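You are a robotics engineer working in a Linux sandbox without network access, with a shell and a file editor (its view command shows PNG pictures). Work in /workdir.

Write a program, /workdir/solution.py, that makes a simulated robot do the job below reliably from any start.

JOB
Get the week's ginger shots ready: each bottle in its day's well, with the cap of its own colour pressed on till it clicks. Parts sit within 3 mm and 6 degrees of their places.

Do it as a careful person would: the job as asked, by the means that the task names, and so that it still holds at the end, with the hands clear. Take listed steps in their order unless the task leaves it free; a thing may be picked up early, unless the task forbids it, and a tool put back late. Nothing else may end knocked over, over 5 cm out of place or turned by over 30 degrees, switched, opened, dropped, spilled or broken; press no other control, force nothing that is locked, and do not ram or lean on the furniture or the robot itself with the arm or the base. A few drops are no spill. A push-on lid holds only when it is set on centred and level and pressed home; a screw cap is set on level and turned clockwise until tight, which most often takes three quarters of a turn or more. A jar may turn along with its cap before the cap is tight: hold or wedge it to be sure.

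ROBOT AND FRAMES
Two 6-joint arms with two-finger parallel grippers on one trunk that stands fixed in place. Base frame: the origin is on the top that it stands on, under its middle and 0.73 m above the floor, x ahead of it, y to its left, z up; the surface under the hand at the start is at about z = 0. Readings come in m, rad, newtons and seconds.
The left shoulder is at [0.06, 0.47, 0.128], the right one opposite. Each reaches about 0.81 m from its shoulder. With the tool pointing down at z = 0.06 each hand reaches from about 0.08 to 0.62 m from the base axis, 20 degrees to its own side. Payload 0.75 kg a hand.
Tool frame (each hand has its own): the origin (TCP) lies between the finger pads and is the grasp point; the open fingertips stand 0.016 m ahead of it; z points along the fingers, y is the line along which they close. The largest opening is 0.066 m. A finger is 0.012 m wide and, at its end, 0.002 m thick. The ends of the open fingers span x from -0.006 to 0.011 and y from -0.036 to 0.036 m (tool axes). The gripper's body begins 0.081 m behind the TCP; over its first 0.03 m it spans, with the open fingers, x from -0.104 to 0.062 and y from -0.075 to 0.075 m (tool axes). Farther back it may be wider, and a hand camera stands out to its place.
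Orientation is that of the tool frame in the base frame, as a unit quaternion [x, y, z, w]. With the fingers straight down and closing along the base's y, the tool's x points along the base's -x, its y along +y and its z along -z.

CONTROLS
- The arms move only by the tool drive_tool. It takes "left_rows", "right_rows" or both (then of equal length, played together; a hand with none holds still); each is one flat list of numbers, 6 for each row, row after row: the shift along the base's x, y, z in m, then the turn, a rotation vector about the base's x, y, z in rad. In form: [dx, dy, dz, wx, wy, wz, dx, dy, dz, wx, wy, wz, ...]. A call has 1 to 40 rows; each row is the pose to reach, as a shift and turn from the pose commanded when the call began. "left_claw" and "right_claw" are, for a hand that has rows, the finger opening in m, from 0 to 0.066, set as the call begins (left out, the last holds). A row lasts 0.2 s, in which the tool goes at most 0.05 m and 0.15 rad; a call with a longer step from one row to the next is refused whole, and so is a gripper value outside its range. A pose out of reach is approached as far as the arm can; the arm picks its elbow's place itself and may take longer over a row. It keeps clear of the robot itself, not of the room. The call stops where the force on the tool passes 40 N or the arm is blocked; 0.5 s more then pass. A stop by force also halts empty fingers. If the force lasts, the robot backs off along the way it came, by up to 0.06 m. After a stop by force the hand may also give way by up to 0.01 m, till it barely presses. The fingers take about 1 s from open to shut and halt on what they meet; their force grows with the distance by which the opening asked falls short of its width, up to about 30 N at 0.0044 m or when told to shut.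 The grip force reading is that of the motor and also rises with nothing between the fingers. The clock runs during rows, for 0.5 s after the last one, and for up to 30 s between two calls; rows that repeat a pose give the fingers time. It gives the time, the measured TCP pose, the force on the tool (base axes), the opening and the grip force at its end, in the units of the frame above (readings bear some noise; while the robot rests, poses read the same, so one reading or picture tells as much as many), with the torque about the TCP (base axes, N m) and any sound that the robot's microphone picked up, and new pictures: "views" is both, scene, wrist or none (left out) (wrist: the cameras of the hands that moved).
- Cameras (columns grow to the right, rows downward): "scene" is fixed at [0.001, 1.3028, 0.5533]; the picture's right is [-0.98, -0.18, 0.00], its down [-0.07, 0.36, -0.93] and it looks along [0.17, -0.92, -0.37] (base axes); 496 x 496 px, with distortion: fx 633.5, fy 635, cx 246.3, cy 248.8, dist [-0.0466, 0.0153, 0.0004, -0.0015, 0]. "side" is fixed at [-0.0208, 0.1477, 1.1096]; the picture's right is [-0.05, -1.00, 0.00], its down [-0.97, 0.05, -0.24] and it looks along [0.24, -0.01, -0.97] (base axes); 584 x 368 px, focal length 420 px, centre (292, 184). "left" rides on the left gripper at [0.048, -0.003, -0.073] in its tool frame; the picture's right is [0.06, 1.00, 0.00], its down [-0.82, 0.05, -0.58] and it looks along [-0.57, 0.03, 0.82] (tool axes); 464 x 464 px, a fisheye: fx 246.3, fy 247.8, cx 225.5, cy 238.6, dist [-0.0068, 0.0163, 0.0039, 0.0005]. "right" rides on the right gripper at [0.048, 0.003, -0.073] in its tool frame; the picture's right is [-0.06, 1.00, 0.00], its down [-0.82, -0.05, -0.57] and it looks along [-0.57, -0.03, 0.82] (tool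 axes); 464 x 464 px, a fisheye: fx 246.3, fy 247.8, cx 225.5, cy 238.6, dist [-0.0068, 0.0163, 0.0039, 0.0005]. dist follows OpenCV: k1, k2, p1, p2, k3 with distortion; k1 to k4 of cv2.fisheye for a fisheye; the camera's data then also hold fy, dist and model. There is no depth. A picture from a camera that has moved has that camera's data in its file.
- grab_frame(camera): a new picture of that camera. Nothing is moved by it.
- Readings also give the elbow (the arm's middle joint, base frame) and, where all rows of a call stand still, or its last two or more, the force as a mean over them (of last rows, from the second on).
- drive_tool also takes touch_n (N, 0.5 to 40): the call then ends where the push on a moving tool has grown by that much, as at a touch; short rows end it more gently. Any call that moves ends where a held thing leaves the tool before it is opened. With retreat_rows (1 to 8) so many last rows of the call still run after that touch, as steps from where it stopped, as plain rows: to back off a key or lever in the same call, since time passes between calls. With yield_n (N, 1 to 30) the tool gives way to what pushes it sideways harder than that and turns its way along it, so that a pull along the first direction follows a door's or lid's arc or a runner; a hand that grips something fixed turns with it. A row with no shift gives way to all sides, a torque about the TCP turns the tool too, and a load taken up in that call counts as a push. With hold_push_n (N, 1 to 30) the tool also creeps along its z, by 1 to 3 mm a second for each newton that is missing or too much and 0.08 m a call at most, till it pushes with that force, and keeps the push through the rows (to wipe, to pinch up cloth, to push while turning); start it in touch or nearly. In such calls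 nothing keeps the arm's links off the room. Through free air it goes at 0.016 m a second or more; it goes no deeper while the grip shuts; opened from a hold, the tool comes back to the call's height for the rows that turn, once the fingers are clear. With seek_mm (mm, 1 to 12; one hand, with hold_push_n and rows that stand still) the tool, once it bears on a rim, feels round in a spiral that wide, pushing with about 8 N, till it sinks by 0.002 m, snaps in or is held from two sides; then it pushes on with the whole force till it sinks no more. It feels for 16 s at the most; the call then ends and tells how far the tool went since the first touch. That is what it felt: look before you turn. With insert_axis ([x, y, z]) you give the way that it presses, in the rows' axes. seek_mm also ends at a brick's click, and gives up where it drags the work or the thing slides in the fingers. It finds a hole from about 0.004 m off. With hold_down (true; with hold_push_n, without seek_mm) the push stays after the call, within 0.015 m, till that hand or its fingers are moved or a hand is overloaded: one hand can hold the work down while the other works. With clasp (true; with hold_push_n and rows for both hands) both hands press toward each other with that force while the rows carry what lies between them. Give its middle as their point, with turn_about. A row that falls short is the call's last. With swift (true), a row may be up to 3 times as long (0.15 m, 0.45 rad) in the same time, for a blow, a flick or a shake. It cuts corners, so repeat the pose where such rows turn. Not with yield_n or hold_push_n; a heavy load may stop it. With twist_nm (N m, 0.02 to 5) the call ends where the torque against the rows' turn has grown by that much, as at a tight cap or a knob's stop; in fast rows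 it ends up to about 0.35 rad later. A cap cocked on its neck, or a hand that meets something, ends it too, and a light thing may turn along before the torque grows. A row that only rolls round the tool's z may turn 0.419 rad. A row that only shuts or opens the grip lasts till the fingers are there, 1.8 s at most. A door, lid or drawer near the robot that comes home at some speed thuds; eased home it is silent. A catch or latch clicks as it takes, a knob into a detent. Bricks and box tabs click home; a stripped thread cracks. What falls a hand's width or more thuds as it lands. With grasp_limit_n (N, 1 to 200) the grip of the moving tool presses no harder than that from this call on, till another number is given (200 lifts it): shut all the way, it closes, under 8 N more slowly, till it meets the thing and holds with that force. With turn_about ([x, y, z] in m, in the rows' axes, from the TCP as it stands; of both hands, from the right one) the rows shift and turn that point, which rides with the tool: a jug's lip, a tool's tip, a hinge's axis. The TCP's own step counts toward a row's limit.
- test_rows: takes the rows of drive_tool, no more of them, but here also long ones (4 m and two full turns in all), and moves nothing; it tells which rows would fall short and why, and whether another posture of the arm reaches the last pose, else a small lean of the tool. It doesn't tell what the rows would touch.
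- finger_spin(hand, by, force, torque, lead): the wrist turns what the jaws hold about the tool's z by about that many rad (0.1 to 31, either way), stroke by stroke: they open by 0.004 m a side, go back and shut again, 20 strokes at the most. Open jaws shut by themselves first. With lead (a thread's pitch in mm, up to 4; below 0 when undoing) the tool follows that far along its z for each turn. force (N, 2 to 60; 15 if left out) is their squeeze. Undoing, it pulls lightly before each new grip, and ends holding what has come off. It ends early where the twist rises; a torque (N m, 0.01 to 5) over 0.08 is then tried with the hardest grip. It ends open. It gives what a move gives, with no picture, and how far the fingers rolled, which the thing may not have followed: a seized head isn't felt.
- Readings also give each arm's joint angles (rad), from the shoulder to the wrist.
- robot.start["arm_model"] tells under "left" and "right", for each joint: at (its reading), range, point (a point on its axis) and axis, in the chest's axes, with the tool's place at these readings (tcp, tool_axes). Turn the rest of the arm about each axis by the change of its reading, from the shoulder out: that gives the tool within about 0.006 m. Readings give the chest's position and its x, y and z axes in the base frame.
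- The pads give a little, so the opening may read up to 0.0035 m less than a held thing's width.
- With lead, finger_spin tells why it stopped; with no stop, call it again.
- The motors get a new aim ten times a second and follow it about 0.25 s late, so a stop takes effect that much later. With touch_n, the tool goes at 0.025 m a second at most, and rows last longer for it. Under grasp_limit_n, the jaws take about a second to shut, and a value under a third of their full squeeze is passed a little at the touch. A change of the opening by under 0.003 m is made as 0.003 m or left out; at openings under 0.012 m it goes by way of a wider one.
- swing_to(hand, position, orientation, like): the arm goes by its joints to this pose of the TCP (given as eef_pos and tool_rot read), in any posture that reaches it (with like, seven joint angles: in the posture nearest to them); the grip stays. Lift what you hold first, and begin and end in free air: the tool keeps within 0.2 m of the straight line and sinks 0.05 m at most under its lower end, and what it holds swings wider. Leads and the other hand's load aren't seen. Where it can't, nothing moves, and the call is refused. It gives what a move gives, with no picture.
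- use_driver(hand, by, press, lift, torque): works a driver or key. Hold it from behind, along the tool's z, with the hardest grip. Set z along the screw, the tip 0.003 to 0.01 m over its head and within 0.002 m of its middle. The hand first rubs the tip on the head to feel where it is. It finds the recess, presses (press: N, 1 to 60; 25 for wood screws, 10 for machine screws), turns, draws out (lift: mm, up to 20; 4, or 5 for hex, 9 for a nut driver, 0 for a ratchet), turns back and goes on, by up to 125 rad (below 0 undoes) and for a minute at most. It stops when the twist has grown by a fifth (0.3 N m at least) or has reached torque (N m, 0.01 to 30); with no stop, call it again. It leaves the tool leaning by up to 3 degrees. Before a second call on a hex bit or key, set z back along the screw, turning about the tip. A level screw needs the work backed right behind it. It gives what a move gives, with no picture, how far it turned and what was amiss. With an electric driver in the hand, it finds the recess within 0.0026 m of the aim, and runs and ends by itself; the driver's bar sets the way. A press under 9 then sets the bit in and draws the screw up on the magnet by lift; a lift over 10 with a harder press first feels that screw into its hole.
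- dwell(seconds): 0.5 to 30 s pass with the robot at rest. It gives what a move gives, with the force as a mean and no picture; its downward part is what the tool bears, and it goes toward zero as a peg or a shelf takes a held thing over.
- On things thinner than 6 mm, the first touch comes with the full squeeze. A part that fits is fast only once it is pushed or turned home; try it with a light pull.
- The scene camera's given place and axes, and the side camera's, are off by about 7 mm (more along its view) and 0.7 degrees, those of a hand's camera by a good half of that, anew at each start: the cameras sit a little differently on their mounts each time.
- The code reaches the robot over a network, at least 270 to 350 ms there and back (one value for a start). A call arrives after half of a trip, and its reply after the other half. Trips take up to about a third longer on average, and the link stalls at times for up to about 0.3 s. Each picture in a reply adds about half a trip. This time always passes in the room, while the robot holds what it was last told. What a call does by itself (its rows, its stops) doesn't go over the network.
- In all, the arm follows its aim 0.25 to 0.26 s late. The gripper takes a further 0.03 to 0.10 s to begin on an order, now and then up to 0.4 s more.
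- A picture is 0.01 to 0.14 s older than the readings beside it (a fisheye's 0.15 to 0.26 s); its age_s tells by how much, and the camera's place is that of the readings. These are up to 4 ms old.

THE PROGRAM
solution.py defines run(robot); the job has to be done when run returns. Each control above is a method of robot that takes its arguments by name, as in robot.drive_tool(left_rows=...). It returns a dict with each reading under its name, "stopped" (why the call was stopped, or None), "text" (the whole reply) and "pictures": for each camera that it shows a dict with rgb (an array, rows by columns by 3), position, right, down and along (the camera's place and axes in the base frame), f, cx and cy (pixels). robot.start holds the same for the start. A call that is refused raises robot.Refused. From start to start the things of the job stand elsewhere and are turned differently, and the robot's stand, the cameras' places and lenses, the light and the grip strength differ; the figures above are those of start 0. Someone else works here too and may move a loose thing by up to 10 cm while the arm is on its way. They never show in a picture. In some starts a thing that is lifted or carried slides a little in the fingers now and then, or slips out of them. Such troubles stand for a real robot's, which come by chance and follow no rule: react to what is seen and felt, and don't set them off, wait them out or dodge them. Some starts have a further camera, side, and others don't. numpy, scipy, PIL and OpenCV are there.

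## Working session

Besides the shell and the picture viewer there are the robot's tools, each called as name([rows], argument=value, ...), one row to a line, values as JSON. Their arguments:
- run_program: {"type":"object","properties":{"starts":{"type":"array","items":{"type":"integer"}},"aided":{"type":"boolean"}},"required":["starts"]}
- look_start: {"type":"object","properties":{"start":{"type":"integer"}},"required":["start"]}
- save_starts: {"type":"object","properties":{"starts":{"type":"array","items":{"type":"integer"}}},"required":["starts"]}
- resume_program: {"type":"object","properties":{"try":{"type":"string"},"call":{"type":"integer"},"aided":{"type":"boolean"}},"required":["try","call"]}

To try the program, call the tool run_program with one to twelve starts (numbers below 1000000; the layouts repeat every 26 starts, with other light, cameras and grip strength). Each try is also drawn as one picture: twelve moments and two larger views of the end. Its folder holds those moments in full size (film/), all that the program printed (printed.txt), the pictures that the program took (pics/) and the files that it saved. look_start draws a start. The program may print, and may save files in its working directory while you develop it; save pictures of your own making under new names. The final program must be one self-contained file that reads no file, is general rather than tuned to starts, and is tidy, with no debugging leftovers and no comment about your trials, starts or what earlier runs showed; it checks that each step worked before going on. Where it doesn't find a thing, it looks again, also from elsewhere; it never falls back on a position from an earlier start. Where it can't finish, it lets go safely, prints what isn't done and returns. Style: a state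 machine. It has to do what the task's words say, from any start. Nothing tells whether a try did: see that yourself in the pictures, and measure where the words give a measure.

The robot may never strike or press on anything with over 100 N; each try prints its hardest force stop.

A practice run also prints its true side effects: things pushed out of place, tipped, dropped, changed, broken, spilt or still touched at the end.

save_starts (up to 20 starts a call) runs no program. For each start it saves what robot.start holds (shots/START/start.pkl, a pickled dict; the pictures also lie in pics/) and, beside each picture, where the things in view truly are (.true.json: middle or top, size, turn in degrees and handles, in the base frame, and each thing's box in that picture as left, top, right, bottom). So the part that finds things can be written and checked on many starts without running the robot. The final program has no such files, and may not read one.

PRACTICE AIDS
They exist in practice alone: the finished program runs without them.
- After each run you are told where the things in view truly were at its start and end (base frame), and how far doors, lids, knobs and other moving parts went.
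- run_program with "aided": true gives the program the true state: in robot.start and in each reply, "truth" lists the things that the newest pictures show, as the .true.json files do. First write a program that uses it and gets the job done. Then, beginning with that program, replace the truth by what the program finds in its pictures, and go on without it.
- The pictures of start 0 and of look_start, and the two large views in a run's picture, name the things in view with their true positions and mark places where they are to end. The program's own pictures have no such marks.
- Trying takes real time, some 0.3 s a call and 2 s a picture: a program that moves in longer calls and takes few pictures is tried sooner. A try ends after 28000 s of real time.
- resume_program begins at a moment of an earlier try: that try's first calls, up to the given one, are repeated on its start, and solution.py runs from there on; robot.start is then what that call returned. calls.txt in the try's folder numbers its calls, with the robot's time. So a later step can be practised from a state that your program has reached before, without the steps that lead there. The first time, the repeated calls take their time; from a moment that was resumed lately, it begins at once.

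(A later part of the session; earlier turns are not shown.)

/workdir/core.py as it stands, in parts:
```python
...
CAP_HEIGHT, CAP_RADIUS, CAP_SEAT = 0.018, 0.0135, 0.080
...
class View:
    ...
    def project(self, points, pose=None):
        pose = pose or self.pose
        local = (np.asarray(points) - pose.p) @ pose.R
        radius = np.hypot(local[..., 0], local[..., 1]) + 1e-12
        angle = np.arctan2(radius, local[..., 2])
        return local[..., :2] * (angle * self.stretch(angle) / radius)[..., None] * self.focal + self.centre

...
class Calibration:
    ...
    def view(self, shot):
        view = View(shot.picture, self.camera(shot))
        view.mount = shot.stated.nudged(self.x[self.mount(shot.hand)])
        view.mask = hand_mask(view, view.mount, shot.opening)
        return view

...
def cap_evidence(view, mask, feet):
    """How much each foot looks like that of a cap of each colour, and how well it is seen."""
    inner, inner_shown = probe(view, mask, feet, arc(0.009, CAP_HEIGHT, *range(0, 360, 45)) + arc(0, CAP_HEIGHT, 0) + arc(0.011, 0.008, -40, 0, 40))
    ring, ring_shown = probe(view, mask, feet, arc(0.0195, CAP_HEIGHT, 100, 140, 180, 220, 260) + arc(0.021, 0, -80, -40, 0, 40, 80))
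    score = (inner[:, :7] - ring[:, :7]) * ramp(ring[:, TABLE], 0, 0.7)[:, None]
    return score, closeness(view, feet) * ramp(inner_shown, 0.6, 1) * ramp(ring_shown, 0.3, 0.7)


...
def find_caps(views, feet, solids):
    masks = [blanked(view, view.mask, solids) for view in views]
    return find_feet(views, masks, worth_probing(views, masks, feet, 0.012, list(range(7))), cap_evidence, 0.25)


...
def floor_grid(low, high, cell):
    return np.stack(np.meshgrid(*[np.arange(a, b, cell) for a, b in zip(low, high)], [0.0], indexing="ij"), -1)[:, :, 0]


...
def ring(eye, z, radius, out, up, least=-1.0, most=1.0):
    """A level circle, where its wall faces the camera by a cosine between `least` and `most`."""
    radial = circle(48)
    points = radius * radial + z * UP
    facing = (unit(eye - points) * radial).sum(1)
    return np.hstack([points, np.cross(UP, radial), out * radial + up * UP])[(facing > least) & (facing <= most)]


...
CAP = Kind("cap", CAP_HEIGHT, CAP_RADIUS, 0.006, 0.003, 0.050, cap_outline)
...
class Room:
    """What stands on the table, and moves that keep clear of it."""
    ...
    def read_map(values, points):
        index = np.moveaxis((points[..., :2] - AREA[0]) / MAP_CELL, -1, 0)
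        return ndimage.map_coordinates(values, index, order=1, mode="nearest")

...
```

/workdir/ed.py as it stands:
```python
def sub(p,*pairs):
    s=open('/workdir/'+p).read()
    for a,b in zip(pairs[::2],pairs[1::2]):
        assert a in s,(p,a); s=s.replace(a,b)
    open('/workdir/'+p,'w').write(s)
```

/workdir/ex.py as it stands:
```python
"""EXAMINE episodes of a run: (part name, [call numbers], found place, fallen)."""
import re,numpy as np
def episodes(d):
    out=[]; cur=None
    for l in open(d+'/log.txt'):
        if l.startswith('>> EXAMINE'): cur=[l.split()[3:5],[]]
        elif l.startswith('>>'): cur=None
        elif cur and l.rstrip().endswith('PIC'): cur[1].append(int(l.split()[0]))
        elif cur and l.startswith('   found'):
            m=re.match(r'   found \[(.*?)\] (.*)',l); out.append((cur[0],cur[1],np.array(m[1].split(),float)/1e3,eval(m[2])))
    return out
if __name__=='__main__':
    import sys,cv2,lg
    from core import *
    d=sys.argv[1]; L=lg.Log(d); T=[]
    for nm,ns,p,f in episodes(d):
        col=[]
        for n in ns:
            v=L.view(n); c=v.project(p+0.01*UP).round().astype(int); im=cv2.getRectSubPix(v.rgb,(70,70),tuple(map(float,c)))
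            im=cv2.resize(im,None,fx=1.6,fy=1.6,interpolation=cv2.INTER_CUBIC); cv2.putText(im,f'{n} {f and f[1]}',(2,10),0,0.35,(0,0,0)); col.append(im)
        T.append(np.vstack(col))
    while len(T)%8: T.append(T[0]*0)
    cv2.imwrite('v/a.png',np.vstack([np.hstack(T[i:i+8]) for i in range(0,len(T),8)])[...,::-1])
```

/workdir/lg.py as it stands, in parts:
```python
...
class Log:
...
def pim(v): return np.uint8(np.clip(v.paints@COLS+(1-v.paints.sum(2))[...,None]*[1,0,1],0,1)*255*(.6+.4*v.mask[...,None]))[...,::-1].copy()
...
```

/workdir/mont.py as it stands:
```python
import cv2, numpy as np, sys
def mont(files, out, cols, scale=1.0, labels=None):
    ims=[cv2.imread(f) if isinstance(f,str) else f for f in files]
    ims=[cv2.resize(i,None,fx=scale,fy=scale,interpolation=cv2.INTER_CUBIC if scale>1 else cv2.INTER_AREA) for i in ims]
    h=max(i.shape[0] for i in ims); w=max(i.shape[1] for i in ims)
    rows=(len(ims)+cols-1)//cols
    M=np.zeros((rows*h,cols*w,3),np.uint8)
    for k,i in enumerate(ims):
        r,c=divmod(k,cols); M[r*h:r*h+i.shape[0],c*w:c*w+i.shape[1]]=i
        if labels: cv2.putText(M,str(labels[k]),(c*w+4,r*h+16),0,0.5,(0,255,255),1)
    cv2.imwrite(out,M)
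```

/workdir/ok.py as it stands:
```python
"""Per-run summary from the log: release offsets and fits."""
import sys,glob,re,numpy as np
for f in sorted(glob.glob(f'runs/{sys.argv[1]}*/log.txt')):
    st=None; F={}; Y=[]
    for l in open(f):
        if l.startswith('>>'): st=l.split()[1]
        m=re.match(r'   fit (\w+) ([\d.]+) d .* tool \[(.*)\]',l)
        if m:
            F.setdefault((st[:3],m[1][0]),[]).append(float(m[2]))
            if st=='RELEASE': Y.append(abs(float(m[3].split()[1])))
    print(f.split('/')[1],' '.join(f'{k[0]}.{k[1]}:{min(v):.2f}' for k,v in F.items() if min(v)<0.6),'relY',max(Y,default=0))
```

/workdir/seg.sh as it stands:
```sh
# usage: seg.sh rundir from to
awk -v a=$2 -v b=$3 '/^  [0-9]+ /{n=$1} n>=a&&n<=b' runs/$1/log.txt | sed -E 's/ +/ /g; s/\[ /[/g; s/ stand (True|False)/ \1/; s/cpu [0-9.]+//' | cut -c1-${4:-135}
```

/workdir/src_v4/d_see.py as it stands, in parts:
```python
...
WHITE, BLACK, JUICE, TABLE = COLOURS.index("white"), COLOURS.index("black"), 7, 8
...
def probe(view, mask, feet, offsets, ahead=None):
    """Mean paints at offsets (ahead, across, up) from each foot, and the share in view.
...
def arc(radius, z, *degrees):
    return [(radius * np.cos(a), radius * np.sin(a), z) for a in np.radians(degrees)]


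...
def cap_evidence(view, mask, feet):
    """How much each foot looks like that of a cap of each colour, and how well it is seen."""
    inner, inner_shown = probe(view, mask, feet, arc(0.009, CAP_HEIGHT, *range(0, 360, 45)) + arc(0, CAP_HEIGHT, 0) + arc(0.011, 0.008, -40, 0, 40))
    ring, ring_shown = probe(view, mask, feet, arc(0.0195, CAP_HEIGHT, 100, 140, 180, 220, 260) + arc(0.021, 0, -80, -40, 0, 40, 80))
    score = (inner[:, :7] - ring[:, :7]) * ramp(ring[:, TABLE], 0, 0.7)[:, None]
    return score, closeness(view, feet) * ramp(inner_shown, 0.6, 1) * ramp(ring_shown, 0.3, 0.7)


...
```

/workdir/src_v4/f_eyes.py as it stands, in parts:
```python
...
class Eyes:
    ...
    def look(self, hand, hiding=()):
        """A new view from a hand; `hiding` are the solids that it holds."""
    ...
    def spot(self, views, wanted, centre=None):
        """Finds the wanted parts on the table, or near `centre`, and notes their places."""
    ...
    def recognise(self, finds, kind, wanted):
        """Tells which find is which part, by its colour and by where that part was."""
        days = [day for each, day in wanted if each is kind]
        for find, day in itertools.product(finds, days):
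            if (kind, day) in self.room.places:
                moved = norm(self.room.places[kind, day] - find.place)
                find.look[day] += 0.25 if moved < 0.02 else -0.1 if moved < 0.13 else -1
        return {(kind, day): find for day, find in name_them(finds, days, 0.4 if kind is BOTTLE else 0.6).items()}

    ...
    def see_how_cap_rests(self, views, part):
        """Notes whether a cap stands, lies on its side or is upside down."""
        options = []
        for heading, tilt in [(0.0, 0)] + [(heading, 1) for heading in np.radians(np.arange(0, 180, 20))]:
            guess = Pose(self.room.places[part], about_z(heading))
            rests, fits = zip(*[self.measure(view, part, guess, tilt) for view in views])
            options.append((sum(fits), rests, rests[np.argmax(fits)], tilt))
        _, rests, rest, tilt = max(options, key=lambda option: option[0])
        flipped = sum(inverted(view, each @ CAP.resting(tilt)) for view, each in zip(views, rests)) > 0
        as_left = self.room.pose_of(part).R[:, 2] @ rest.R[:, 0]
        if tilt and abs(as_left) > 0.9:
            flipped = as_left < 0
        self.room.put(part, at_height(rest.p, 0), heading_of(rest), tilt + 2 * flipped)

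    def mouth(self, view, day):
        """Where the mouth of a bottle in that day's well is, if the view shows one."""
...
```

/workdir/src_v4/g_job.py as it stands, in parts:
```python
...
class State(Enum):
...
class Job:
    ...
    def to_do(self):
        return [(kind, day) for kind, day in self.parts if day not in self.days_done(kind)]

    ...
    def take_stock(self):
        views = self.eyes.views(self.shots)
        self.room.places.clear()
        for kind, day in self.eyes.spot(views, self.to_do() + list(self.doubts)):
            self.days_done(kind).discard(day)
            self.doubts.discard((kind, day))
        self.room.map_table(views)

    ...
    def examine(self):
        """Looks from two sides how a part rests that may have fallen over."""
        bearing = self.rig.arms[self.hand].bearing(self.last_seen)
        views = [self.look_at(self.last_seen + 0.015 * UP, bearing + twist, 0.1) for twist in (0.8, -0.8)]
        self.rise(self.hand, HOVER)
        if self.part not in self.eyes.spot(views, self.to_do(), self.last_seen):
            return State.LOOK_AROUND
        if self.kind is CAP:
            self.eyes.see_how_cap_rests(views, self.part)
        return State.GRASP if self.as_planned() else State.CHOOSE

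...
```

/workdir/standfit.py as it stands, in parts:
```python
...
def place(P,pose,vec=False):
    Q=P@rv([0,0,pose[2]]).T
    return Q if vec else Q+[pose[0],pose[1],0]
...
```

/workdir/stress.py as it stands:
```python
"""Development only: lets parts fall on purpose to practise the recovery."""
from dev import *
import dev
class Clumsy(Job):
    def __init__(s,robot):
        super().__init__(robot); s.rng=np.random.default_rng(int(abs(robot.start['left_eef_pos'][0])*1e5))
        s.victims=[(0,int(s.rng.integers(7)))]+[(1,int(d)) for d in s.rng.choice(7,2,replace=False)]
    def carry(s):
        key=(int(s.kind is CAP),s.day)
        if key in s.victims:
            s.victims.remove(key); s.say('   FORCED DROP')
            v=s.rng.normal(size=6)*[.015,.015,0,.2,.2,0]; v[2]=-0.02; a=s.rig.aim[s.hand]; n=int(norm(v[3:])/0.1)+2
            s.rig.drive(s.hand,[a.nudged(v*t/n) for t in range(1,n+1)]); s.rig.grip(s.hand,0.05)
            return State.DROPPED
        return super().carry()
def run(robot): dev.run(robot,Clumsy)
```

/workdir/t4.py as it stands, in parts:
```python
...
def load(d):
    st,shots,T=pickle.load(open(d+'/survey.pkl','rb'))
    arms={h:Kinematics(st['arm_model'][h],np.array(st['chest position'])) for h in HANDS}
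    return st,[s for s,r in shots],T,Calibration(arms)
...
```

run_program(starts=[115,116,117,118,119,120], aided=true)

```text
start 115: the program ran to its end; ended at 1980 s after 1674 calls; force stops 0; side effects: none; picture: runs/027_start115/film.png
truly, at the start (base frame, m): marble shot stand middle [0.289, -0.091, 0.018], turned -95.0 degrees; red shot bottle middle [0.35, 0.426, 0.041], turned -76.0 degrees; orange shot bottle middle [0.336, 0.278, 0.041], turned 47.0 degrees; white shot bottle middle [0.404, 0.026, 0.041], turned 104.0 degrees; green shot bottle middle [0.363, 0.148, 0.041], turned 163.0 degrees; blue shot bottle middle [0.245, 0.452, 0.041], turned 124.0 degrees; purple shot bottle middle [0.203, 0.216, 0.041], turned -15.0 degrees; black shot bottle middle [0.057, 0.117, 0.041], turned -87.0 degrees; red bottle cap middle [0.309, -0.35, 0.009], turned 58.0 degrees; orange bottle cap middle [0.455, -0.208, 0.009], turned 91.0 degrees; white bottle cap middle [0.397, -0.163, 0.009], turned 56.0 degrees; green bottle cap middle [0.179, -0.209, 0.009], turned -11.0 degrees; blue bottle cap middle [0.398, -0.248, 0.009], turned 128.0 degrees; purple bottle cap middle [0.408, -0.056, 0.009], turned -161.0 degrees; black bottle cap middle [0.076, -0.065, 0.009], turned 128.0 degrees; leaflet middle [0.576, 0.085, 0.133], turned -93.0 degrees
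truly, at the end (base frame, m): marble shot stand middle [0.289, -0.091, 0.018], turned -95.0 degrees; red shot bottle middle [0.314, 0.052, 0.053], turned -126.0 degrees; orange shot bottle middle [0.309, 0.005, 0.053], turned 5.0 degrees; white shot bottle middle [0.304, -0.044, 0.053], turned 67.0 degrees; green shot bottle middle [0.301, -0.091, 0.053], turned 165.0 degrees; blue shot bottle middle [0.296, -0.14, 0.053], turned 140.0 degrees; purple shot bottle middle [0.291, -0.186, 0.053], turned -12.0 degrees; black shot bottle middle [0.288, -0.235, 0.053], turned -24.0 degrees; red bottle cap middle [0.314, 0.052, 0.089], turned 97.0 degrees; orange bottle cap middle [0.309, 0.005, 0.089], turned -142.0 degrees; white bottle cap middle [0.304, -0.044, 0.089], turned 43.0 degrees; green bottle cap middle [0.301, -0.091, 0.089], turned 41.0 degrees; blue bottle cap middle [0.296, -0.14, 0.089], turned -179.0 degrees; purple bottle cap middle [0.291, -0.186, 0.089], turned 155.0 degrees; black bottle cap middle [0.288, -0.235, 0.089], turned 147.0 degrees; lid middle [0.64, -0.48, 0.107], turned -78.0 degrees
clicks 7 | 245  thud ; 245 carry>DROPPED c1 ; 313 choose>EXAMINE c1 ; 321 examine>CHOOSE c1 ; 531  thud ; 531 carry>DROPPED b5 ; 535 choose>EXAMINE b5 ; 583 choose>EXAMINE b5 ; 627 choose>EXAMINE b5 ; 691 choose>EXAMINE b5 ; 812 lower>RETRY c5 ; 1178 grasp>BACK_OFF c6 ; 1184 approach>CHOOSE c6 ; 1205  thud ; 1205 carry>DROPPED c6 ; 1211 choose>EXAMINE c6 ; 1477 choose>EXAMINE c1 ; 1486 examine>CHOOSE c1 ; 1486 choose>EXAMINE c1 ; 1496 examine>CHOOSE c1 ; 1496 choose>EXAMINE c1 ; 1553 choose>EXAMINE c1 ; 1601 choose>EXAMINE c1

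start 116: the program ran to its end; ended at 1901 s after 1675 calls; force stops 0; side effects: none; picture: runs/027_start116/film.png
truly, at the start (base frame, m): marble shot stand middle [0.265, 0.044, 0.018], turned -88.0 degrees; red shot bottle middle [0.102, 0.222, 0.041], turned -153.0 degrees; orange shot bottle middle [0.386, 0.245, 0.041], turned -179.0 degrees; white shot bottle middle [0.362, 0.139, 0.041], turned 45.0 degrees; green shot bottle middle [0.429, 0.337, 0.041], turned 8.0 degrees; blue shot bottle middle [0.424, -0.013, 0.041], turned -66.0 degrees; purple shot bottle middle [0.197, 0.287, 0.041], turned -5.0 degrees; black shot bottle middle [0.281, 0.476, 0.041], turned 59.0 degrees; red bottle cap middle [0.46, -0.192, 0.009], turned -17.0 degrees; orange bottle cap middle [0.368, -0.053, 0.009], turned -54.0 degrees; white bottle cap middle [0.373, -0.112, 0.009], turned 62.0 degrees; green bottle cap middle [0.22, -0.436, 0.009], turned 40.0 degrees; blue bottle cap middle [0.383, -0.32, 0.009], turned 172.0 degrees; purple bottle cap middle [0.262, -0.252, 0.009], turned 107.0 degrees; black bottle cap middle [0.102, -0.172, 0.009], turned -175.0 degrees; leaflet middle [0.597, 0.171, 0.133], turned -85.0 degrees
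truly, at the end (base frame, m): marble shot stand middle [0.265, 0.044, 0.018], turned -88.0 degrees; red shot bottle middle [0.27, 0.188, 0.053], turned 139.0 degrees; orange shot bottle middle [0.273, 0.14, 0.053], turned 173.0 degrees; white shot bottle middle [0.275, 0.092, 0.053], turned 31.0 degrees; green shot bottle middle [0.277, 0.045, 0.053], turned 55.0 degrees; blue shot bottle middle [0.277, -0.003, 0.053], turned -124.0 degrees; purple shot bottle middle [0.28, -0.051, 0.053], turned 19.0 degrees; black shot bottle middle [0.281, -0.099, 0.053], turned 28.0 degrees; red bottle cap middle [0.27, 0.188, 0.089], turned 24.0 degrees; orange bottle cap middle [0.273, 0.14, 0.089], turned 84.0 degrees; white bottle cap middle [0.275, 0.092, 0.089], turned 23.0 degrees; green bottle cap middle [0.277, 0.045, 0.089], turned -54.0 degrees; blue bottle cap middle [0.277, -0.003, 0.089], turned -140.0 degrees; purple bottle cap middle [0.28, -0.051, 0.089], turned 107.0 degrees; black bottle cap middle [0.281, -0.099, 0.089], turned 179.0 degrees; lid middle [0.64, -0.48, 0.107], turned -78.0 degrees
clicks 7 | 115  thud ; 115 carry>DROPPED b0 ; 285 lower>RETRY b3 ; 382 lower>RETRY c3 ; 434 choose>EXAMINE b0 ; 478 choose>EXAMINE b0 ; 526 choose>EXAMINE b0 ; 815  thud ; 815 carry>DROPPED c1 ; 821 choose>EXAMINE c1 ; 829 examine>CHOOSE c1 ; 829 choose>EXAMINE c1 ; 885 choose>EXAMINE c1 ; 931 choose>EXAMINE c1 ; 1122  thud ; 1122 carry>DROPPED c5 ; 1128 choose>EXAMINE c5 ; 1136 examine>CHOOSE c5 ; 1136 choose>EXAMINE c5 ; 1179 CLINGS ; 1185 choose>EXAMINE c5 ; 1229 choose>EXAMINE c5 ; 1294 lower>RETRY c5 ; 1320 lower>RETRY c5 ; 1601 grasp>BACK_OFF c4 ; 1607 approach>CHOOSE c4

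start 117: the program ran to its end; ended at 1657 s after 1428 calls; force stops 0; side effects: none; picture: runs/027_start117/film.png
truly, at the start (base frame, m): marble shot stand middle [0.284, -0.006, 0.018], turned 108.0 degrees; red shot bottle middle [0.313, 0.309, 0.041], turned 80.0 degrees; orange shot bottle middle [0.35, 0.216, 0.041], turned -84.0 degrees; white shot bottle middle [0.22, 0.336, 0.041], turned -69.0 degrees; green shot bottle middle [0.138, 0.328, 0.041], turned -80.0 degrees; blue shot bottle middle [0.095, 0.234, 0.041], turned 172.0 degrees; purple shot bottle middle [0.43, 0.42, 0.041], turned 136.0 degrees; black shot bottle middle [0.43, 0.273, 0.041], turned -102.0 degrees; red bottle cap middle [0.415, -0.286, 0.009], turned 52.0 degrees; orange bottle cap middle [0.011, -0.262, 0.009], turned -59.0 degrees; white bottle cap middle [0.212, -0.41, 0.009], turned -131.0 degrees; green bottle cap middle [0.313, -0.368, 0.009], turned -164.0 degrees; blue bottle cap middle [0.11, 0.032, 0.009], turned 134.0 degrees; purple bottle cap middle [0.127, -0.212, 0.009], turned 177.0 degrees; black bottle cap middle [0.357, -0.458, 0.009], turned -46.0 degrees; leaflet middle [0.571, 0.007, 0.133], turned -88.0 degrees
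truly, at the end (base frame, m): marble shot stand middle [0.284, -0.006, 0.018], turned 108.0 degrees; red shot bottle middle [0.317, -0.147, 0.053], turned -60.0 degrees; orange shot bottle middle [0.303, -0.1, 0.053], turned -54.0 degrees; white shot bottle middle [0.288, -0.055, 0.053], turned -12.0 degrees; green shot bottle middle [0.274, -0.01, 0.053], turned -101.0 degrees; blue shot bottle middle [0.259, 0.037, 0.053], turned -171.0 degrees; purple shot bottle middle [0.245, 0.082, 0.053], turned 77.0 degrees; black shot bottle middle [0.23, 0.127, 0.053], turned -77.0 degrees; red bottle cap middle [0.317, -0.147, 0.089], turned 91.0 degrees; orange bottle cap middle [0.303, -0.1, 0.089], turned -136.0 degrees; white bottle cap middle [0.288, -0.055, 0.089], turned 89.0 degrees; green bottle cap middle [0.274, -0.01, 0.089], turned -80.0 degrees; blue bottle cap middle [0.259, 0.037, 0.089], turned 92.0 degrees; purple bottle cap middle [0.245, 0.082, 0.089], turned -158.0 degrees; black bottle cap middle [0.23, 0.127, 0.089], turned 34.0 degrees; lid middle [0.59, -0.53, 0.107], turned -78.0 degrees
clicks 7 | 425  thud ; 425 carry>DROPPED c3 ; 431 choose>EXAMINE c3 ; 789 approach>CHOOSE c0 ; 880  thud ; 880 carry>DROPPED b1 ; 884 choose>EXAMINE b1 ; 932 choose>EXAMINE b1 ; 977 choose>EXAMINE b1 ; 1047 choose>EXAMINE b1 ; 1127  thud ; 1127 carry>DROPPED c1 ; 1310 choose>EXAMINE c1 ; 1317 examine>CHOOSE c1 ; 1317 choose>EXAMINE c1 ; 1363 choose>EXAMINE c1

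start 118: the program ran to its end; ended at 1840 s after 1480 calls; force stops 0; side effects: none; picture: runs/027_start118/film.png
truly, at the start (base frame, m): marble shot stand middle [0.097, -0.192, 0.018], turned 180.0 degrees; red shot bottle middle [0.22, -0.105, 0.041], turned -16.0 degrees; orange shot bottle middle [0.258, -0.007, 0.041], turned 101.0 degrees; white shot bottle middle [0.148, 0.221, 0.041], turned -103.0 degrees; green shot bottle middle [0.18, 0.329, 0.041], turned 140.0 degrees; blue shot bottle middle [0.211, 0.061, 0.041], turned 82.0 degrees; purple shot bottle middle [0.331, 0.302, 0.041], turned -157.0 degrees; black shot bottle middle [0.275, 0.119, 0.041], turned 163.0 degrees; red bottle cap middle [0.064, -0.343, 0.009], turned -40.0 degrees; orange bottle cap middle [0.307, -0.354, 0.009], turned -152.0 degrees; white bottle cap middle [0.373, -0.245, 0.009], turned 155.0 degrees; green bottle cap middle [0.374, -0.152, 0.009], turned -70.0 degrees; blue bottle cap middle [0.474, -0.297, 0.009], turned -86.0 degrees; purple bottle cap middle [0.378, -0.297, 0.009], turned -84.0 degrees; black bottle cap middle [0.174, -0.305, 0.009], turned 139.0 degrees; leaflet middle [0.589, 0.066, 0.133], turned -88.0 degrees
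truly, at the end (base frame, m): marble shot stand middle [0.097, -0.192, 0.018], turned 180.0 degrees; red shot bottle middle [0.241, -0.203, 0.053], turned -27.0 degrees; orange shot bottle middle [0.193, -0.204, 0.053], turned 128.0 degrees; white shot bottle middle [0.145, -0.203, 0.053], turned -107.0 degrees; green shot bottle middle [0.097, -0.203, 0.053], turned 123.0 degrees; blue shot bottle middle [0.048, -0.203, 0.053], turned 101.0 degrees; purple shot bottle middle [0.0, -0.202, 0.053], turned 47.0 degrees; black shot bottle middle [-0.047, -0.202, 0.053], turned 97.0 degrees; red bottle cap middle [0.241, -0.203, 0.089], turned -46.0 degrees; orange bottle cap middle [0.193, -0.204, 0.089], turned -158.0 degrees; white bottle cap middle [0.145, -0.203, 0.089], turned -134.0 degrees; green bottle cap middle [0.097, -0.203, 0.089], turned -93.0 degrees; blue bottle cap middle [0.048, -0.203, 0.089], turned 5.0 degrees; purple bottle cap middle [0.0, -0.202, 0.089], turned -102.0 degrees; black bottle cap middle [-0.047, -0.202, 0.089], turned 94.0 degrees; lid middle [0.64, -0.58, 0.107], turned -78.0 degrees
clicks 7 | 278 grasp>BACK_OFF c0 ; 356  thud ; 356 carry>DROPPED c4 ; 362 choose>EXAMINE c4 ; 563  thud ; 563 carry>DROPPED c2 ; 569 choose>EXAMINE c2 ; 577 examine>LOOK_AROUND c2 ; 580 choose>EXAMINE c2 ; 588 examine>LOOK_AROUND c2 ; 591 choose>EXAMINE c2 ; 599 examine>LOOK_AROUND c2 ; 602 choose>EXAMINE c2 ; 610 examine>LOOK_AROUND c2 ; 613 choose>EXAMINE c2 ; 621 examine>LOOK_AROUND c2 ; 624 choose>EXAMINE c2 ; 632 examine>LOOK_AROUND c2 ; 635 choose>EXAMINE c2 ; 643 examine>LOOK_AROUND c2 ; 646 choose>EXAMINE c2 ; 654 examine>CHOOSE c2 ; 654 choose>EXAMINE c2 ; 706 choose>EXAMINE c2 ; 756 choose>EXAMINE c2 ; 806 choose>EXAMINE c2 ; 1055  thud ; 1055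 carry>DROPPED b5 ; 1067 choose>EXAMINE b5 ; 1119 choose>EXAMINE b5 ; 1422 approach>CHOOSE c0

start 119: the program ran to its end; ended at 1753 s after 1379 calls; force stops 0; side effects: none; picture: runs/027_start119/film.png
truly, at the start (base frame, m): marble shot stand middle [0.204, -0.107, 0.018], turned -90.0 degrees; red shot bottle middle [0.135, 0.12, 0.041], turned -94.0 degrees; orange shot bottle middle [0.263, 0.121, 0.041], turned 122.0 degrees; white shot bottle middle [0.263, 0.265, 0.041], turned -180.0 degrees; green shot bottle middle [0.323, -0.044, 0.041], turned 158.0 degrees; blue shot bottle middle [0.012, 0.269, 0.041], turned 53.0 degrees; purple shot bottle middle [0.254, 0.384, 0.041], turned 16.0 degrees; black shot bottle middle [0.161, 0.22, 0.041], turned -24.0 degrees; red bottle cap middle [0.001, -0.186, 0.009], turned -17.0 degrees; orange bottle cap middle [0.23, -0.391, 0.009], turned 51.0 degrees; white bottle cap middle [0.376, -0.192, 0.009], turned -168.0 degrees; green bottle cap middle [0.403, -0.461, 0.009], turned -160.0 degrees; blue bottle cap middle [0.106, -0.02, 0.009], turned -158.0 degrees; purple bottle cap middle [0.318, -0.326, 0.009], turned 127.0 degrees; black bottle cap middle [0.286, -0.193, 0.009], turned 46.0 degrees; leaflet middle [0.564, -0.06, 0.133], turned -85.0 degrees
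truly, at the end (base frame, m): marble shot stand middle [0.204, -0.107, 0.018], turned -90.0 degrees; red shot bottle middle [0.214, 0.037, 0.053], turned -87.0 degrees; orange shot bottle middle [0.215, -0.011, 0.053], turned 58.0 degrees; white shot bottle middle [0.215, -0.059, 0.053], turned 151.0 degrees; green shot bottle middle [0.215, -0.106, 0.053], turned 168.0 degrees; blue shot bottle middle [0.215, -0.154, 0.053], turned -131.0 degrees; purple shot bottle middle [0.216, -0.203, 0.053], turned 64.0 degrees; black shot bottle middle [0.215, -0.251, 0.053], turned 45.0 degrees; red bottle cap middle [0.214, 0.037, 0.089], turned -45.0 degrees; orange bottle cap middle [0.215, -0.011, 0.089], turned 71.0 degrees; white bottle cap middle [0.215, -0.059, 0.089], turned 99.0 degrees; green bottle cap middle [0.215, -0.106, 0.089], turned -84.0 degrees; blue bottle cap middle [0.215, -0.154, 0.089], turned 64.0 degrees; purple bottle cap middle [0.216, -0.203, 0.089], turned -155.0 degrees; black bottle cap middle [0.215, -0.251, 0.089], turned 90.0 degrees; lid middle [0.59, -0.63, 0.107], turned -78.0 degrees
clicks 7 | 171  thud ; 171 carry>DROPPED b1 ; 450  thud ; 450 carry>DROPPED c2 ; 776 CLINGS ; 911  thud ; 911 carry>DROPPED c5 ; 917 choose>EXAMINE c5 ; 980 choose>EXAMINE c2 ; 988 examine>CHOOSE c2 ; 988 choose>EXAMINE c2 ; 1003 grasp>BACK_OFF c2 ; 1008 choose>EXAMINE c2 ; 1018 examine>CHOOSE c2 ; 1018 choose>EXAMINE c2 ; 1035 grasp>BACK_OFF c2 ; 1038 choose>EXAMINE c2 ; 1048 examine>CHOOSE c2 ; 1048 choose>EXAMINE c2 ; 1115 choose>EXAMINE b1 ; 1165 choose>EXAMINE b1 ; 1190  (left hand): the held thing left the tool; the commanded pose is now the thud ; 1190 carry>DROPPED b1 ; 1195 choose>EXAMINE b1 ; 1239 choose>EXAMINE b1 ; 1368 CLINGS

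start 120: the program ran to its end; ended at 1608 s after 1294 calls; force stops 0; side effects: none; picture: runs/027_start120/film.png
truly, at the start (base frame, m): marble shot stand middle [0.183, 0.038, 0.018], turned -71.0 degrees; red shot bottle middle [0.356, 0.263, 0.041], turned 140.0 degrees; orange shot bottle middle [0.333, 0.188, 0.041], turned 68.0 degrees; white shot bottle middle [0.352, 0.352, 0.041], turned 152.0 degrees; green shot bottle middle [0.173, 0.315, 0.041], turned 94.0 degrees; blue shot bottle middle [0.412, 0.179, 0.041], turned -13.0 degrees; purple shot bottle middle [0.527, 0.205, 0.041], turned 112.0 degrees; black shot bottle middle [0.41, -0.002, 0.041], turned 48.0 degrees; red bottle cap middle [0.416, -0.454, 0.009], turned -86.0 degrees; orange bottle cap middle [0.225, -0.216, 0.009], turned 178.0 degrees; white bottle cap middle [0.322, -0.365, 0.009], turned -103.0 degrees; green bottle cap middle [0.106, -0.325, 0.009], turned -35.0 degrees; blue bottle cap middle [0.339, -0.287, 0.009], turned 159.0 degrees; purple bottle cap middle [0.106, -0.176, 0.009], turned -155.0 degrees; black bottle cap middle [0.442, -0.363, 0.009], turned 45.0 degrees; leaflet middle [0.601, -0.099, 0.133], turned -96.0 degrees
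truly, at the end (base frame, m): marble shot stand middle [0.183, 0.038, 0.018], turned -71.0 degrees; red shot bottle middle [0.146, 0.177, 0.053], turned 132.0 degrees; orange shot bottle middle [0.162, 0.131, 0.053], turned 40.0 degrees; white shot bottle middle [0.177, 0.087, 0.053], turned 100.0 degrees; green shot bottle middle [0.193, 0.042, 0.053], turned 79.0 degrees; blue shot bottle middle [0.21, -0.004, 0.053], turned -47.0 degrees; purple shot bottle middle [0.227, -0.049, 0.053], turned 62.0 degrees; black shot bottle middle [0.242, -0.094, 0.053], turned 60.0 degrees; red bottle cap middle [0.146, 0.177, 0.089], turned -100.0 degrees; orange bottle cap middle [0.162, 0.131, 0.089], turned 135.0 degrees; white bottle cap middle [0.177, 0.087, 0.089], turned -46.0 degrees; green bottle cap middle [0.193, 0.042, 0.089], turned -123.0 degrees; blue bottle cap middle [0.21, -0.004, 0.089], turned -3.0 degrees; purple bottle cap middle [0.227, -0.049, 0.089], turned -153.0 degrees; black bottle cap middle [0.242, -0.094, 0.089], turned 127.0 degrees; lid middle [0.64, -0.58, 0.107], turned -78.0 degrees
clicks 7 | 387  thud ; 387 carry>DROPPED c4 ; 393 choose>EXAMINE c4 ; 401 examine>CHOOSE c4 ; 495  thud ; 495 carry>DROPPED b5 ; 499 choose>EXAMINE b5 ; 547 choose>EXAMINE b5 ; 759  thud ; 759 carry>DROPPED c1 ; 765 choose>EXAMINE c1 ; 773 examine>CHOOSE c1 ; 773 choose>EXAMINE c1 ; 822 choose>EXAMINE c1 ; 870 choose>EXAMINE c1 ; 1053 choose>EXAMINE c4 ; 1099 choose>EXAMINE c4
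```

```bash
cd /workdir && cat solution.py && sh seg.sh 027_start118 563 660 | grep -E "leg|found|<< (CHOOSE|LOOK)|PIC" | sed -E 's/np.float64//' | cut -c1-80 | head -24; echo; sh seg.sh 027_start116 255 300 | cut -c1-100; python ok.py 027
```

```text
import sys; sys.path.insert(0,"/workdir")
from stress import run
<< LOOK_AROUND  ([0.382, -0.249, 0.135], 17)
 569 r n1 tip [302.4 -298.7 201.9] F [4 3 3] op 66 PIC
 found [311. -223.6 0. ] None
<< CHOOSE  ([0.382, -0.249, 0.135], 17)
 leg right 14 0 False 0.5 0 0
 572 r n1 tip [308.7 -254.7 104.3] F [-2 -1 1] op 66 PIC
 575 r n1 tip [280.3 -227.4 100.5] F [-3 -6 -1] op 66 PIC
 found [311. -223.6 0. ] None
<< LOOK_AROUND  ([0.382, -0.249, 0.135], 17)
 580 r n1 tip [243.1 -287.3 200.5] F [1 3 1] op 66 PIC
 found [314.5 -223.2 0. ] None
<< CHOOSE  ([0.382, -0.249, 0.135], 17)
 leg right 14 0 False 0.2 0 0
 583 r n1 tip [307.9 -254.5 99.9] F [-4 -3 -1] op 66 PIC
 586 r n1 tip [282.1 -226.9 99.4] F [-2 -4 -2] op 66 PIC
 found [314.5 -223.2 0. ] None
<< LOOK_AROUND  ([0.382, -0.249, 0.135], 17)
 591 r n1 tip [246.7 -285.5 199.9] F [2 2 0] op 66 PIC
 found [313.7 -223.1 0. ] None
<< CHOOSE  ([0.382, -0.249, 0.135], 17)
 leg right 14 0 False 0.3 0 0
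 594 r n1 tip [307.4 -253.3 99.8] F [-4 -2 0] op 66 PIC
 597 r n1 tip [282.1 -225.8 100.1] F [-4 -4 -1] op 66 PIC
 found [313.7 -223.1 0. ] None

 256 l n8 foot [431.9 338.4 128. ] F [0 0 -4] op 32 tilt [0.7 -0.2] 
 257 l n1 foot [432.2 338.4 128.4] F [1 0 -4] op 32 tilt [0.6 -0.2] PIC
 fit bottle 0.8 d [0.6 0.3 0.1] [0.1 -0.2] at [431.8 337.9 128.5] tool [3.2 0.3 53.9] False
<< CARRY  ([0.432, 0.336, 0.165], 1)
>> CARRY 257 bottle green
 259 l n15 foot [278.5 48.7 132.4] F [-3 9 -3] op 32 tilt [0.9 -0. ] 
 260 l n1 foot [278.5 48.6 132.4] F [-4 8 -3] op 32 tilt [0.9 -0. ] PIC
 fit bottle 0.73 d [-0.8 -0.9 0.2] [0. 0.1] at [277.1 48.9 132.6] tool [4. -0.5 53.7] True
 fit bottle 0.73 d [-0.8 -0.9 0.2] [0. 0.1] at [277.1 48.9 132.6] tool [4. -0.5 53.7] True
<< ALIGN  ([0.277, 0.047, 0.17], 1)
>> ALIGN 260 bottle green
 262 l n5 foot [279.9 46.3 57.9] F [1 -1 2] op 32 tilt [-0.3 0.4] 
 264 l n2 foot [276.4 46.7 42.7] F [-3 6 -1] op 32 tilt [0.1 -0.6] 
 266 l n2 foot [276.9 45.7 42.5] F [0 4 1] op 32 tilt [0.1 -0.4] 
 268 l n2 foot [279.7 44. 42.2] F [2 -3 1] op 32 tilt [-0.7 -0.1] 
 270 l n2 foot [278.2 46.9 41.9] F [2 -3 1] op 32 tilt [-0.4 -0.7] 
 272 l n2 foot [276.6 48.1 41.1] F [-4 8 -2] op 32 tilt [-0. -1.] 
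 274 l n2 foot [278. 45.5 40.9] F [-2 4 0] op 32 tilt [-0.4 -0.5] 
 275 l n1 foot [277.9 45.4 40.9] F [-2 4 -1] op 32 tilt [-0.4 -0.5] PIC
 fit bottle 0.74 d [0.3 -0.1 -0.1] [-0. -0.1] at [277.7 45.2 40.9] tool [3.7 -0.6 53.8] True
 277 l n2 foot [278.1 42. 40.1] F [4 -6 1] op 32 tilt [-0.2 0.4] 
 279 l n2 foot [277.7 45.2 39.9] F [2 -5 0] op 32 tilt [-0.1 -0.2] 
<< LOWER  ([0.276, 0.043, 0.077], 1)
>> LOWER 279 bottle green
 281 l n3 foot [279.5 44.5 37.1] F [0 -1 3] op 32 tilt [0. 0.4] 
 283 l n3 foot [279. 44.8 36.7] F [1 -1 13] op 32 tilt [-0.1 0.2] 
 285 l n3 foot [278.1 46.4 36.4] F [-1 0 -2] op 32 tilt [-0. -0.1] 
<< RETRY  ([0.276, 0.044, 0.074], 1)
>> RETRY 285 bottle green
 287 l n6 foot [278.5 46.9 125.9] F [-1 1 -4] op 32 tilt [0.5 -0.8] 
<< CARRY  ([0.278, 0.044, 0.163], 2)
>> CARRY 287 bottle green
 289 l n8 foot [275.7 47.7 130.1] F [-4 7 -3] op 32 tilt [1.8 -1. ] 
 290 l n1 foot [275.8 47.6 130.2] F [-4 5 -4] op 32 tilt [1.8 -1. ] PIC
 fit bottle 0.7 d [0.1 0.4 -0.4] [-0.1 0.2] at [275.8 47.4 130. ] tool [3.6 -0.2 54.2] True
 fit bottle 0.73 d [0.1 0.3 -0.4] [-0.1 0.2] at [275.8 47.4 130. ] tool [3.6 -0.3 54.2] True
<< ALIGN  ([0.275, 0.045, 0.167], 2)
>> ALIGN 290 bottle green
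 292 l n5 foot [281.3 45.6 56.9] F [3 -4 0] op 32 tilt [-0.3 0.5] 
 294 l n2 foot [280.1 45.7 47.8] F [1 -2 2] op 32 tilt [-0.2 0.2] 
 296 l n2 foot [276.5 45.7 46.9] F [1 0 2] op 32 tilt [0.4 0.1] 
 298 l n2 foot [277.2 45.3 46.4] F [0 1 2] op 32 tilt [0.2 0.2] 
 300 l n2 foot [278.4 46.9 45.5] F [-2 4 0] op 32 tilt [-0.1 0. ] 
027_start115 GRA.c:0.23 EXA.c:0.25 relY 2.1
027_start116 REL.b:0.57 GRA.c:0.21 EXA.c:0.32 relY 7.1
027_start117 EXA.c:0.31 relY 2.6
027_start118 CAR.b:0.58 GRA.c:0.50 EXA.c:0.31 relY 3.8
027_start119 GRA.b:0.53 GRA.c:0.33 EXA.c:0.29 relY 8.0
027_start120 REL.b:0.57 EXA.c:0.29 relY 2.3
```

```bash
cd /workdir && python - <<'EOF'
import lg,cv2
from core import *
from mont import mont
L=lg.Log('runs/027_start118'); ims=[];p=np.array([.311,-.2236,.01])
for n in (572,575,580):
    v=L.view(n); c=tuple(map(float,v.project(p)))
    ims+= [cv2.resize(cv2.getRectSubPix(im,(150,150),c),None,fx=1.5,fy=1.5) for im in (v.rgb[...,::-1].copy(),lg.pim(v))]
cv2.imwrite('v/a.png',np.vstack([np.hstack(ims[0::2]),np.hstack(ims[1::2])]))
V=[L.view(n) for n in (572,575)]; feet=floor_grid(p[:2]-.03,p[:2]+.03,.002).reshape(-1,3)
for v in V:
    s,w=cap_evidence(v,v.mask,feet); i=np.argmax(s[:,2]); print(feet[i]*1e3,s[i],w[i])
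print([(f.place*1e3,f.look) for f in find_caps(V,feet,[])])
EOF
sh seg.sh 027_start119 980 1070 | grep -E "leg|found|fit cap.*|<< (CHOOSE|LOOK|BACK)|SHORT" | grep -v "^ fit cap 0.[2-6].*EXA" | sed -E 's/np.float64//; s/ at \[[^]]*\]//' | awk '/fit/{c++; last=$0; next} {if(c) print c" fits, last:"last; c=0; print}' | cut -c1-110
```

```text
[ 315.  -221.6    0. ] [0.   0.   0.69 0.   0.   0.   0.31] 2.8560998297631746
[ 315.  -223.6    0. ] [0.   0.   0.61 0.   0.   0.   0.39] 2.8560998297631746
[(array([ 313.11, -223.78,    0.  ]), array([0.  , 0.  , 0.19, 0.  , 0.  , 0.  , 0.63]))]
<< CHOOSE  ([0.216, -0.203, 0.089], 0)
 leg right -80 -12 False 5.7 0 0
20 fits, last: fit cap 0.45 d [-0.8 -5. -2.7] [-12.9 -0. ] tool [14.9 4.4 117.1] False
 found [489. -272.5 0. ] ((1.576820249386159), np.int64(1))
<< CHOOSE  ([0.459, -0.193, 0.009], 0)
 leg right 270 -20 [340. -550. 0.] 6.4 3 3
20 fits, last: fit cap 0.48 d [-1. -5.4 -3.8] [-15.3 0. ] tool [10.8 6.5 118.8] False
 found [488.9 -273.1 0. ] ((1.5532978414313572), np.int64(1))
1 fits, last: fit cap 0.52 d [0.2 8.5 2.9] [-13.2 0. ] tool [-10.3 9.3 36.7] False
<< BACK_OFF  ([0.459, -0.193, 0.009], 0)
<< CHOOSE  ([0.459, -0.193, 0.009], 0)
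 leg right 269 -20 [340. -550. 0.] 7.5 3 3
20 fits, last: fit cap 0.57 d [1.4 3.9 -0.1] [2.5 -0. ] tool [48.8 70.6 95.2] False
 found [454.5 -196.9 0. ] None
<< CHOOSE  ([0.459, -0.193, 0.009], 0)
 leg right 155 -12 False 4.4 0 0
20 fits, last: fit cap 0.75 d [1.6 0.5 1.8] [-3.8 -0. ] tool [-15.2 2.2 124.1] False
 found [452.8 -197.4 0. ] None
1 fits, last: fit cap 0.33 d [-0.1 1.5 0.4] [-0. -0.] tool [-3. 0.7 44.3] False
<< BACK_OFF  ([0.46, -0.246, 0.009], 0)
<< CHOOSE  ([0.46, -0.246, 0.009], 0)
 leg right 155 -12 False 5.0 0 0
20 fits, last: fit cap 0.88 d [2. 0.7 2.2] [5.2 0. ] tool [-25.1 -50.1 128.5] False
 found [455. -251.9 0. ] None
<< CHOOSE  ([0.46, -0.246, 0.009], 0)
 leg right 164 -12 False 2.9 0 0
20 fits, last: fit cap 0.88 d [2. 0.5 1.9] [-5. -0.] tool [-16.2 4.6 124.4] False
 found [452.9 -249.9 0. ] None
```

View /workdir/v/a.png

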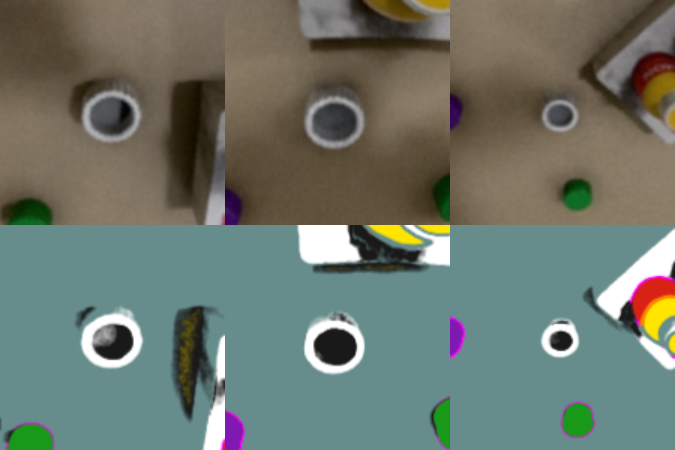

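```bash
cd /workdir && sh seg.sh 027_start119 445 462 | grep -E "found|<<|>>|PIC" | cut -c1-90; python ex.py runs/027_start119 >/dev/null 2>&1; python - <<'EOF'
import ex
print([(e[0][1],e[1]) for e in ex.episodes('runs/027_start119')])
EOF
grep -E "places" runs/027_start119/log.txt | cut -c1-200; python lg.py runs/027_start119 983 986 p
```

```text
 447 r n1 foot [372.2 -197.1 125.4] F [1 1 -3] op 27 tilt [0.3 1.4] PIC
<< CARRY  ([0.379, -0.192, 0.134], 1)
>> CARRY 447 cap white
<< DROPPED  ([0.459, -0.193, 0.009], 0)
>> DROPPED 450 cap white
<< LOOK_AROUND  ([0.459, -0.193, 0.009], 0)
>> LOOK_AROUND 453 cap white
 456 r n1 tip [299.9 -247.4 202.3] F [3 5 2] op 66 PIC
 found [494.2 -270.9 0. ] None
<< CHOOSE  ([0.459, -0.193, 0.009], 0)
>> CHOOSE 456 
<< APPROACH  ([0.012, 0.269, 0.041], 0)
>> APPROACH 458 bottle blue
 461 l n1 tip [18.5 303.1 143.2] F [1 0 2] op 66 PIC
<< GRASP  ([0.012, 0.269, 0.041], 0)
>> GRASP 461 bottle blue
[('purple', [920, 923]), ('white', [983, 986]), ('white', [991, 994]), ('white', [1013, 1016]), ('white', [1021, 1024]), ('white', [1043, 1046]), ('white', [1051, 1054]), ('orange', [1118, 1121]), ('orange', [1168, 1171]), ('orange', [1198, 1201]), ('orange', [1242, 1245])]
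   places b0:-3,-2 b1:-3,-2 b2:-2,-3 b3:-4,-2 b4:-2,0 b5:-1,-1 b6:-2,-1 c0:-5,0 c1:-7,-4 c2:-5,-3 c3:-7,-5 c4:-4,0 c5:-6,-4 c6:-5,-4 stand [ 198.4 -110.2  -90.5]
   places b0:-3,0 b1:-2,-1 b2:-1,-1 b3:-3,-3 b4:-3,0 b5:-1,-1 b6:-2,-1 c0:-5,0 c1:-7,-4 c2:-5,-5 c3:-8,-6 c4:-4,-1 c5:-7,-5 c6:-6,-4 stand [ 197.6 -109.9  -90.5]
```

View /workdir/v/a.png

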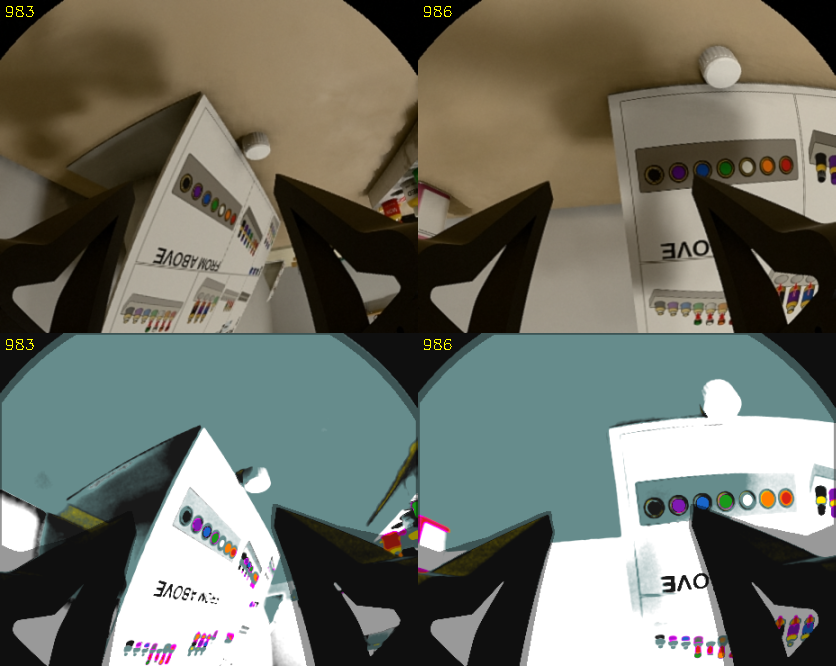

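```bash
cd /workdir && cat > /tmp/p8.py <<'EOF'
from ed import sub
sub('src/d_see.py','''    score = (inner[:, :7] - ring[:, :7])''','''    rim, _ = probe(view, mask, feet, arc(0.0117, CAP_HEIGHT, *range(0, 360, 45)))
    hollow = rim[:, :BLACK] * inner[:, [BLACK]]  # any cap that is upside down may look black within
    inner[:, :BLACK] += hollow
    inner[:, BLACK] -= hollow.sum(1)
    score = (inner[:, :7] - ring[:, :7])''')
sub('src/f_eyes.py','''        for find, day in itertools.product(finds, days):
            if (kind, day) in self.room.places:''','''        for find, day in itertools.product(finds, days):
            find.look[day] -= 0.45 * (self.room.read_map(self.room.walls, find.place[None])[0] < 0.005)
            if (kind, day) in self.room.places:''',
'''        """Notes whether a cap stands, lies on its side or is upside down."""''','''        """Notes whether a cap stands, lies on its side or is upside down.  False if none of these fits."""''',
'''options.append((sum(fits), rests''','''options.append((np.mean(fits), rests''',
'''        _, rests, rest, tilt = max(options, key=lambda option: option[0])
''','''        fit, rests, rest, tilt = max(options, key=lambda option: option[0])
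        if fit < 0.55:
            return False
''',
'''tilt + 2 * flipped)
''','''tilt + 2 * flipped)
        return True
''')
sub('src/g_job.py','''        if self.part not in self.eyes.spot(views, self.to_do(), self.last_seen):
            return State.LOOK_AROUND
        if self.kind is CAP:
            self.eyes.see_how_cap_rests(views, self.part)
''','''        seen = self.part in self.eyes.spot(views, self.to_do(), self.last_seen)
        if not seen or self.kind is CAP and not self.eyes.see_how_cap_rests(views, self.part):
            return State.LOOK_AROUND
''',
'''        self.room.places.clear()
''','''        self.room.places.clear()
        self.room.walls[:] = 1
''')
EOF
PYTHONPATH=. python /tmp/p8.py && sh build.sh && python - <<'EOF'
import lg,glob,re,pickle
from core import *
L=lg.Log('runs/027_start119'); print(Room.read_map(L.walls,np.array([[.494,-.271,0],[.489,-.272,0],[.459,-.193,0],[.46,-.246,0]])))
L=lg.Log('runs/027_start118'); p=np.array([.311,-.2236,.01]); V=[L.view(n) for n in (572,575)]; feet=floor_grid(p[:2]-.03,p[:2]+.03,.002).reshape(-1,3)
print([(f.place*1e3,f.look) for f in find_caps(V,feet,[])])
# how near to mapped walls do real parts start?
for d in sorted(glob.glob('runs/02[27]_*')):
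    try: first,S=pickle.load(open(d+'/snaps.pkl','rb'))
    except Exception: continue
    s=[v for k,v in sorted(S.items()) if v[0]=='APPROACH'][0]; print(d[-3:],round(Room.read_map(s[-2],np.array(list(s[7].values()))).min()*1e3),end='; ')
print()
for d in sorted(glob.glob('runs/027_*')):
    out=[];cur=None
    for l in open(d+'/log.txt'):
        if l.startswith('>> EXAMINE'): cur=[]
        elif l.startswith('>>'): cur=None
        elif cur is not None and l.startswith('   fit'): cur.append(float(l.split()[2]))
        elif cur and l.startswith('<<'):
            m=np.array(cur).reshape(-1,2).mean(1); out.append(f'{m[0]:.2f}/{m[1:].max():.2f}')
    print(d[-3:],*out)
EOF
```

```text
[-0.01 -0.01  0.02  0.03]
[(array([ 312.  , -224.22,    0.  ]), array([0.  , 0.  , 0.92, 0.  , 0.  , 0.  , 0.02]))]
105 82; 106 111; 107 28; 108 77; 110 75; 111 75; 112 112; 113 90; 114 88; 115 71; 116 101; 117 109; 118 133; 119 109; 120 97; 
115 0.81/0.60 0.96/0.60 0.81/0.58 0.78/0.59 0.81/0.59 0.46/0.94 0.96/0.57
116 0.95/0.60 0.89/0.60 0.57/0.95 0.91/0.53 0.92/0.58 0.94/0.57 0.42/0.93 0.91/0.52
117 0.93/0.55 0.55/0.88 0.56/0.90 0.90/0.59
118 0.95/0.57 0.86/0.59 0.83/0.62 0.49/0.96 0.90/0.58 0.79/0.55
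119 0.95/0.54 0.37/0.52 0.40/0.53 0.86/0.78 0.95/0.74 0.90/0.74 0.92/0.73
120 0.54/0.94 0.95/0.64 0.93/0.60 0.55/0.85 0.91/0.55 0.59/0.97 0.94/0.53
```

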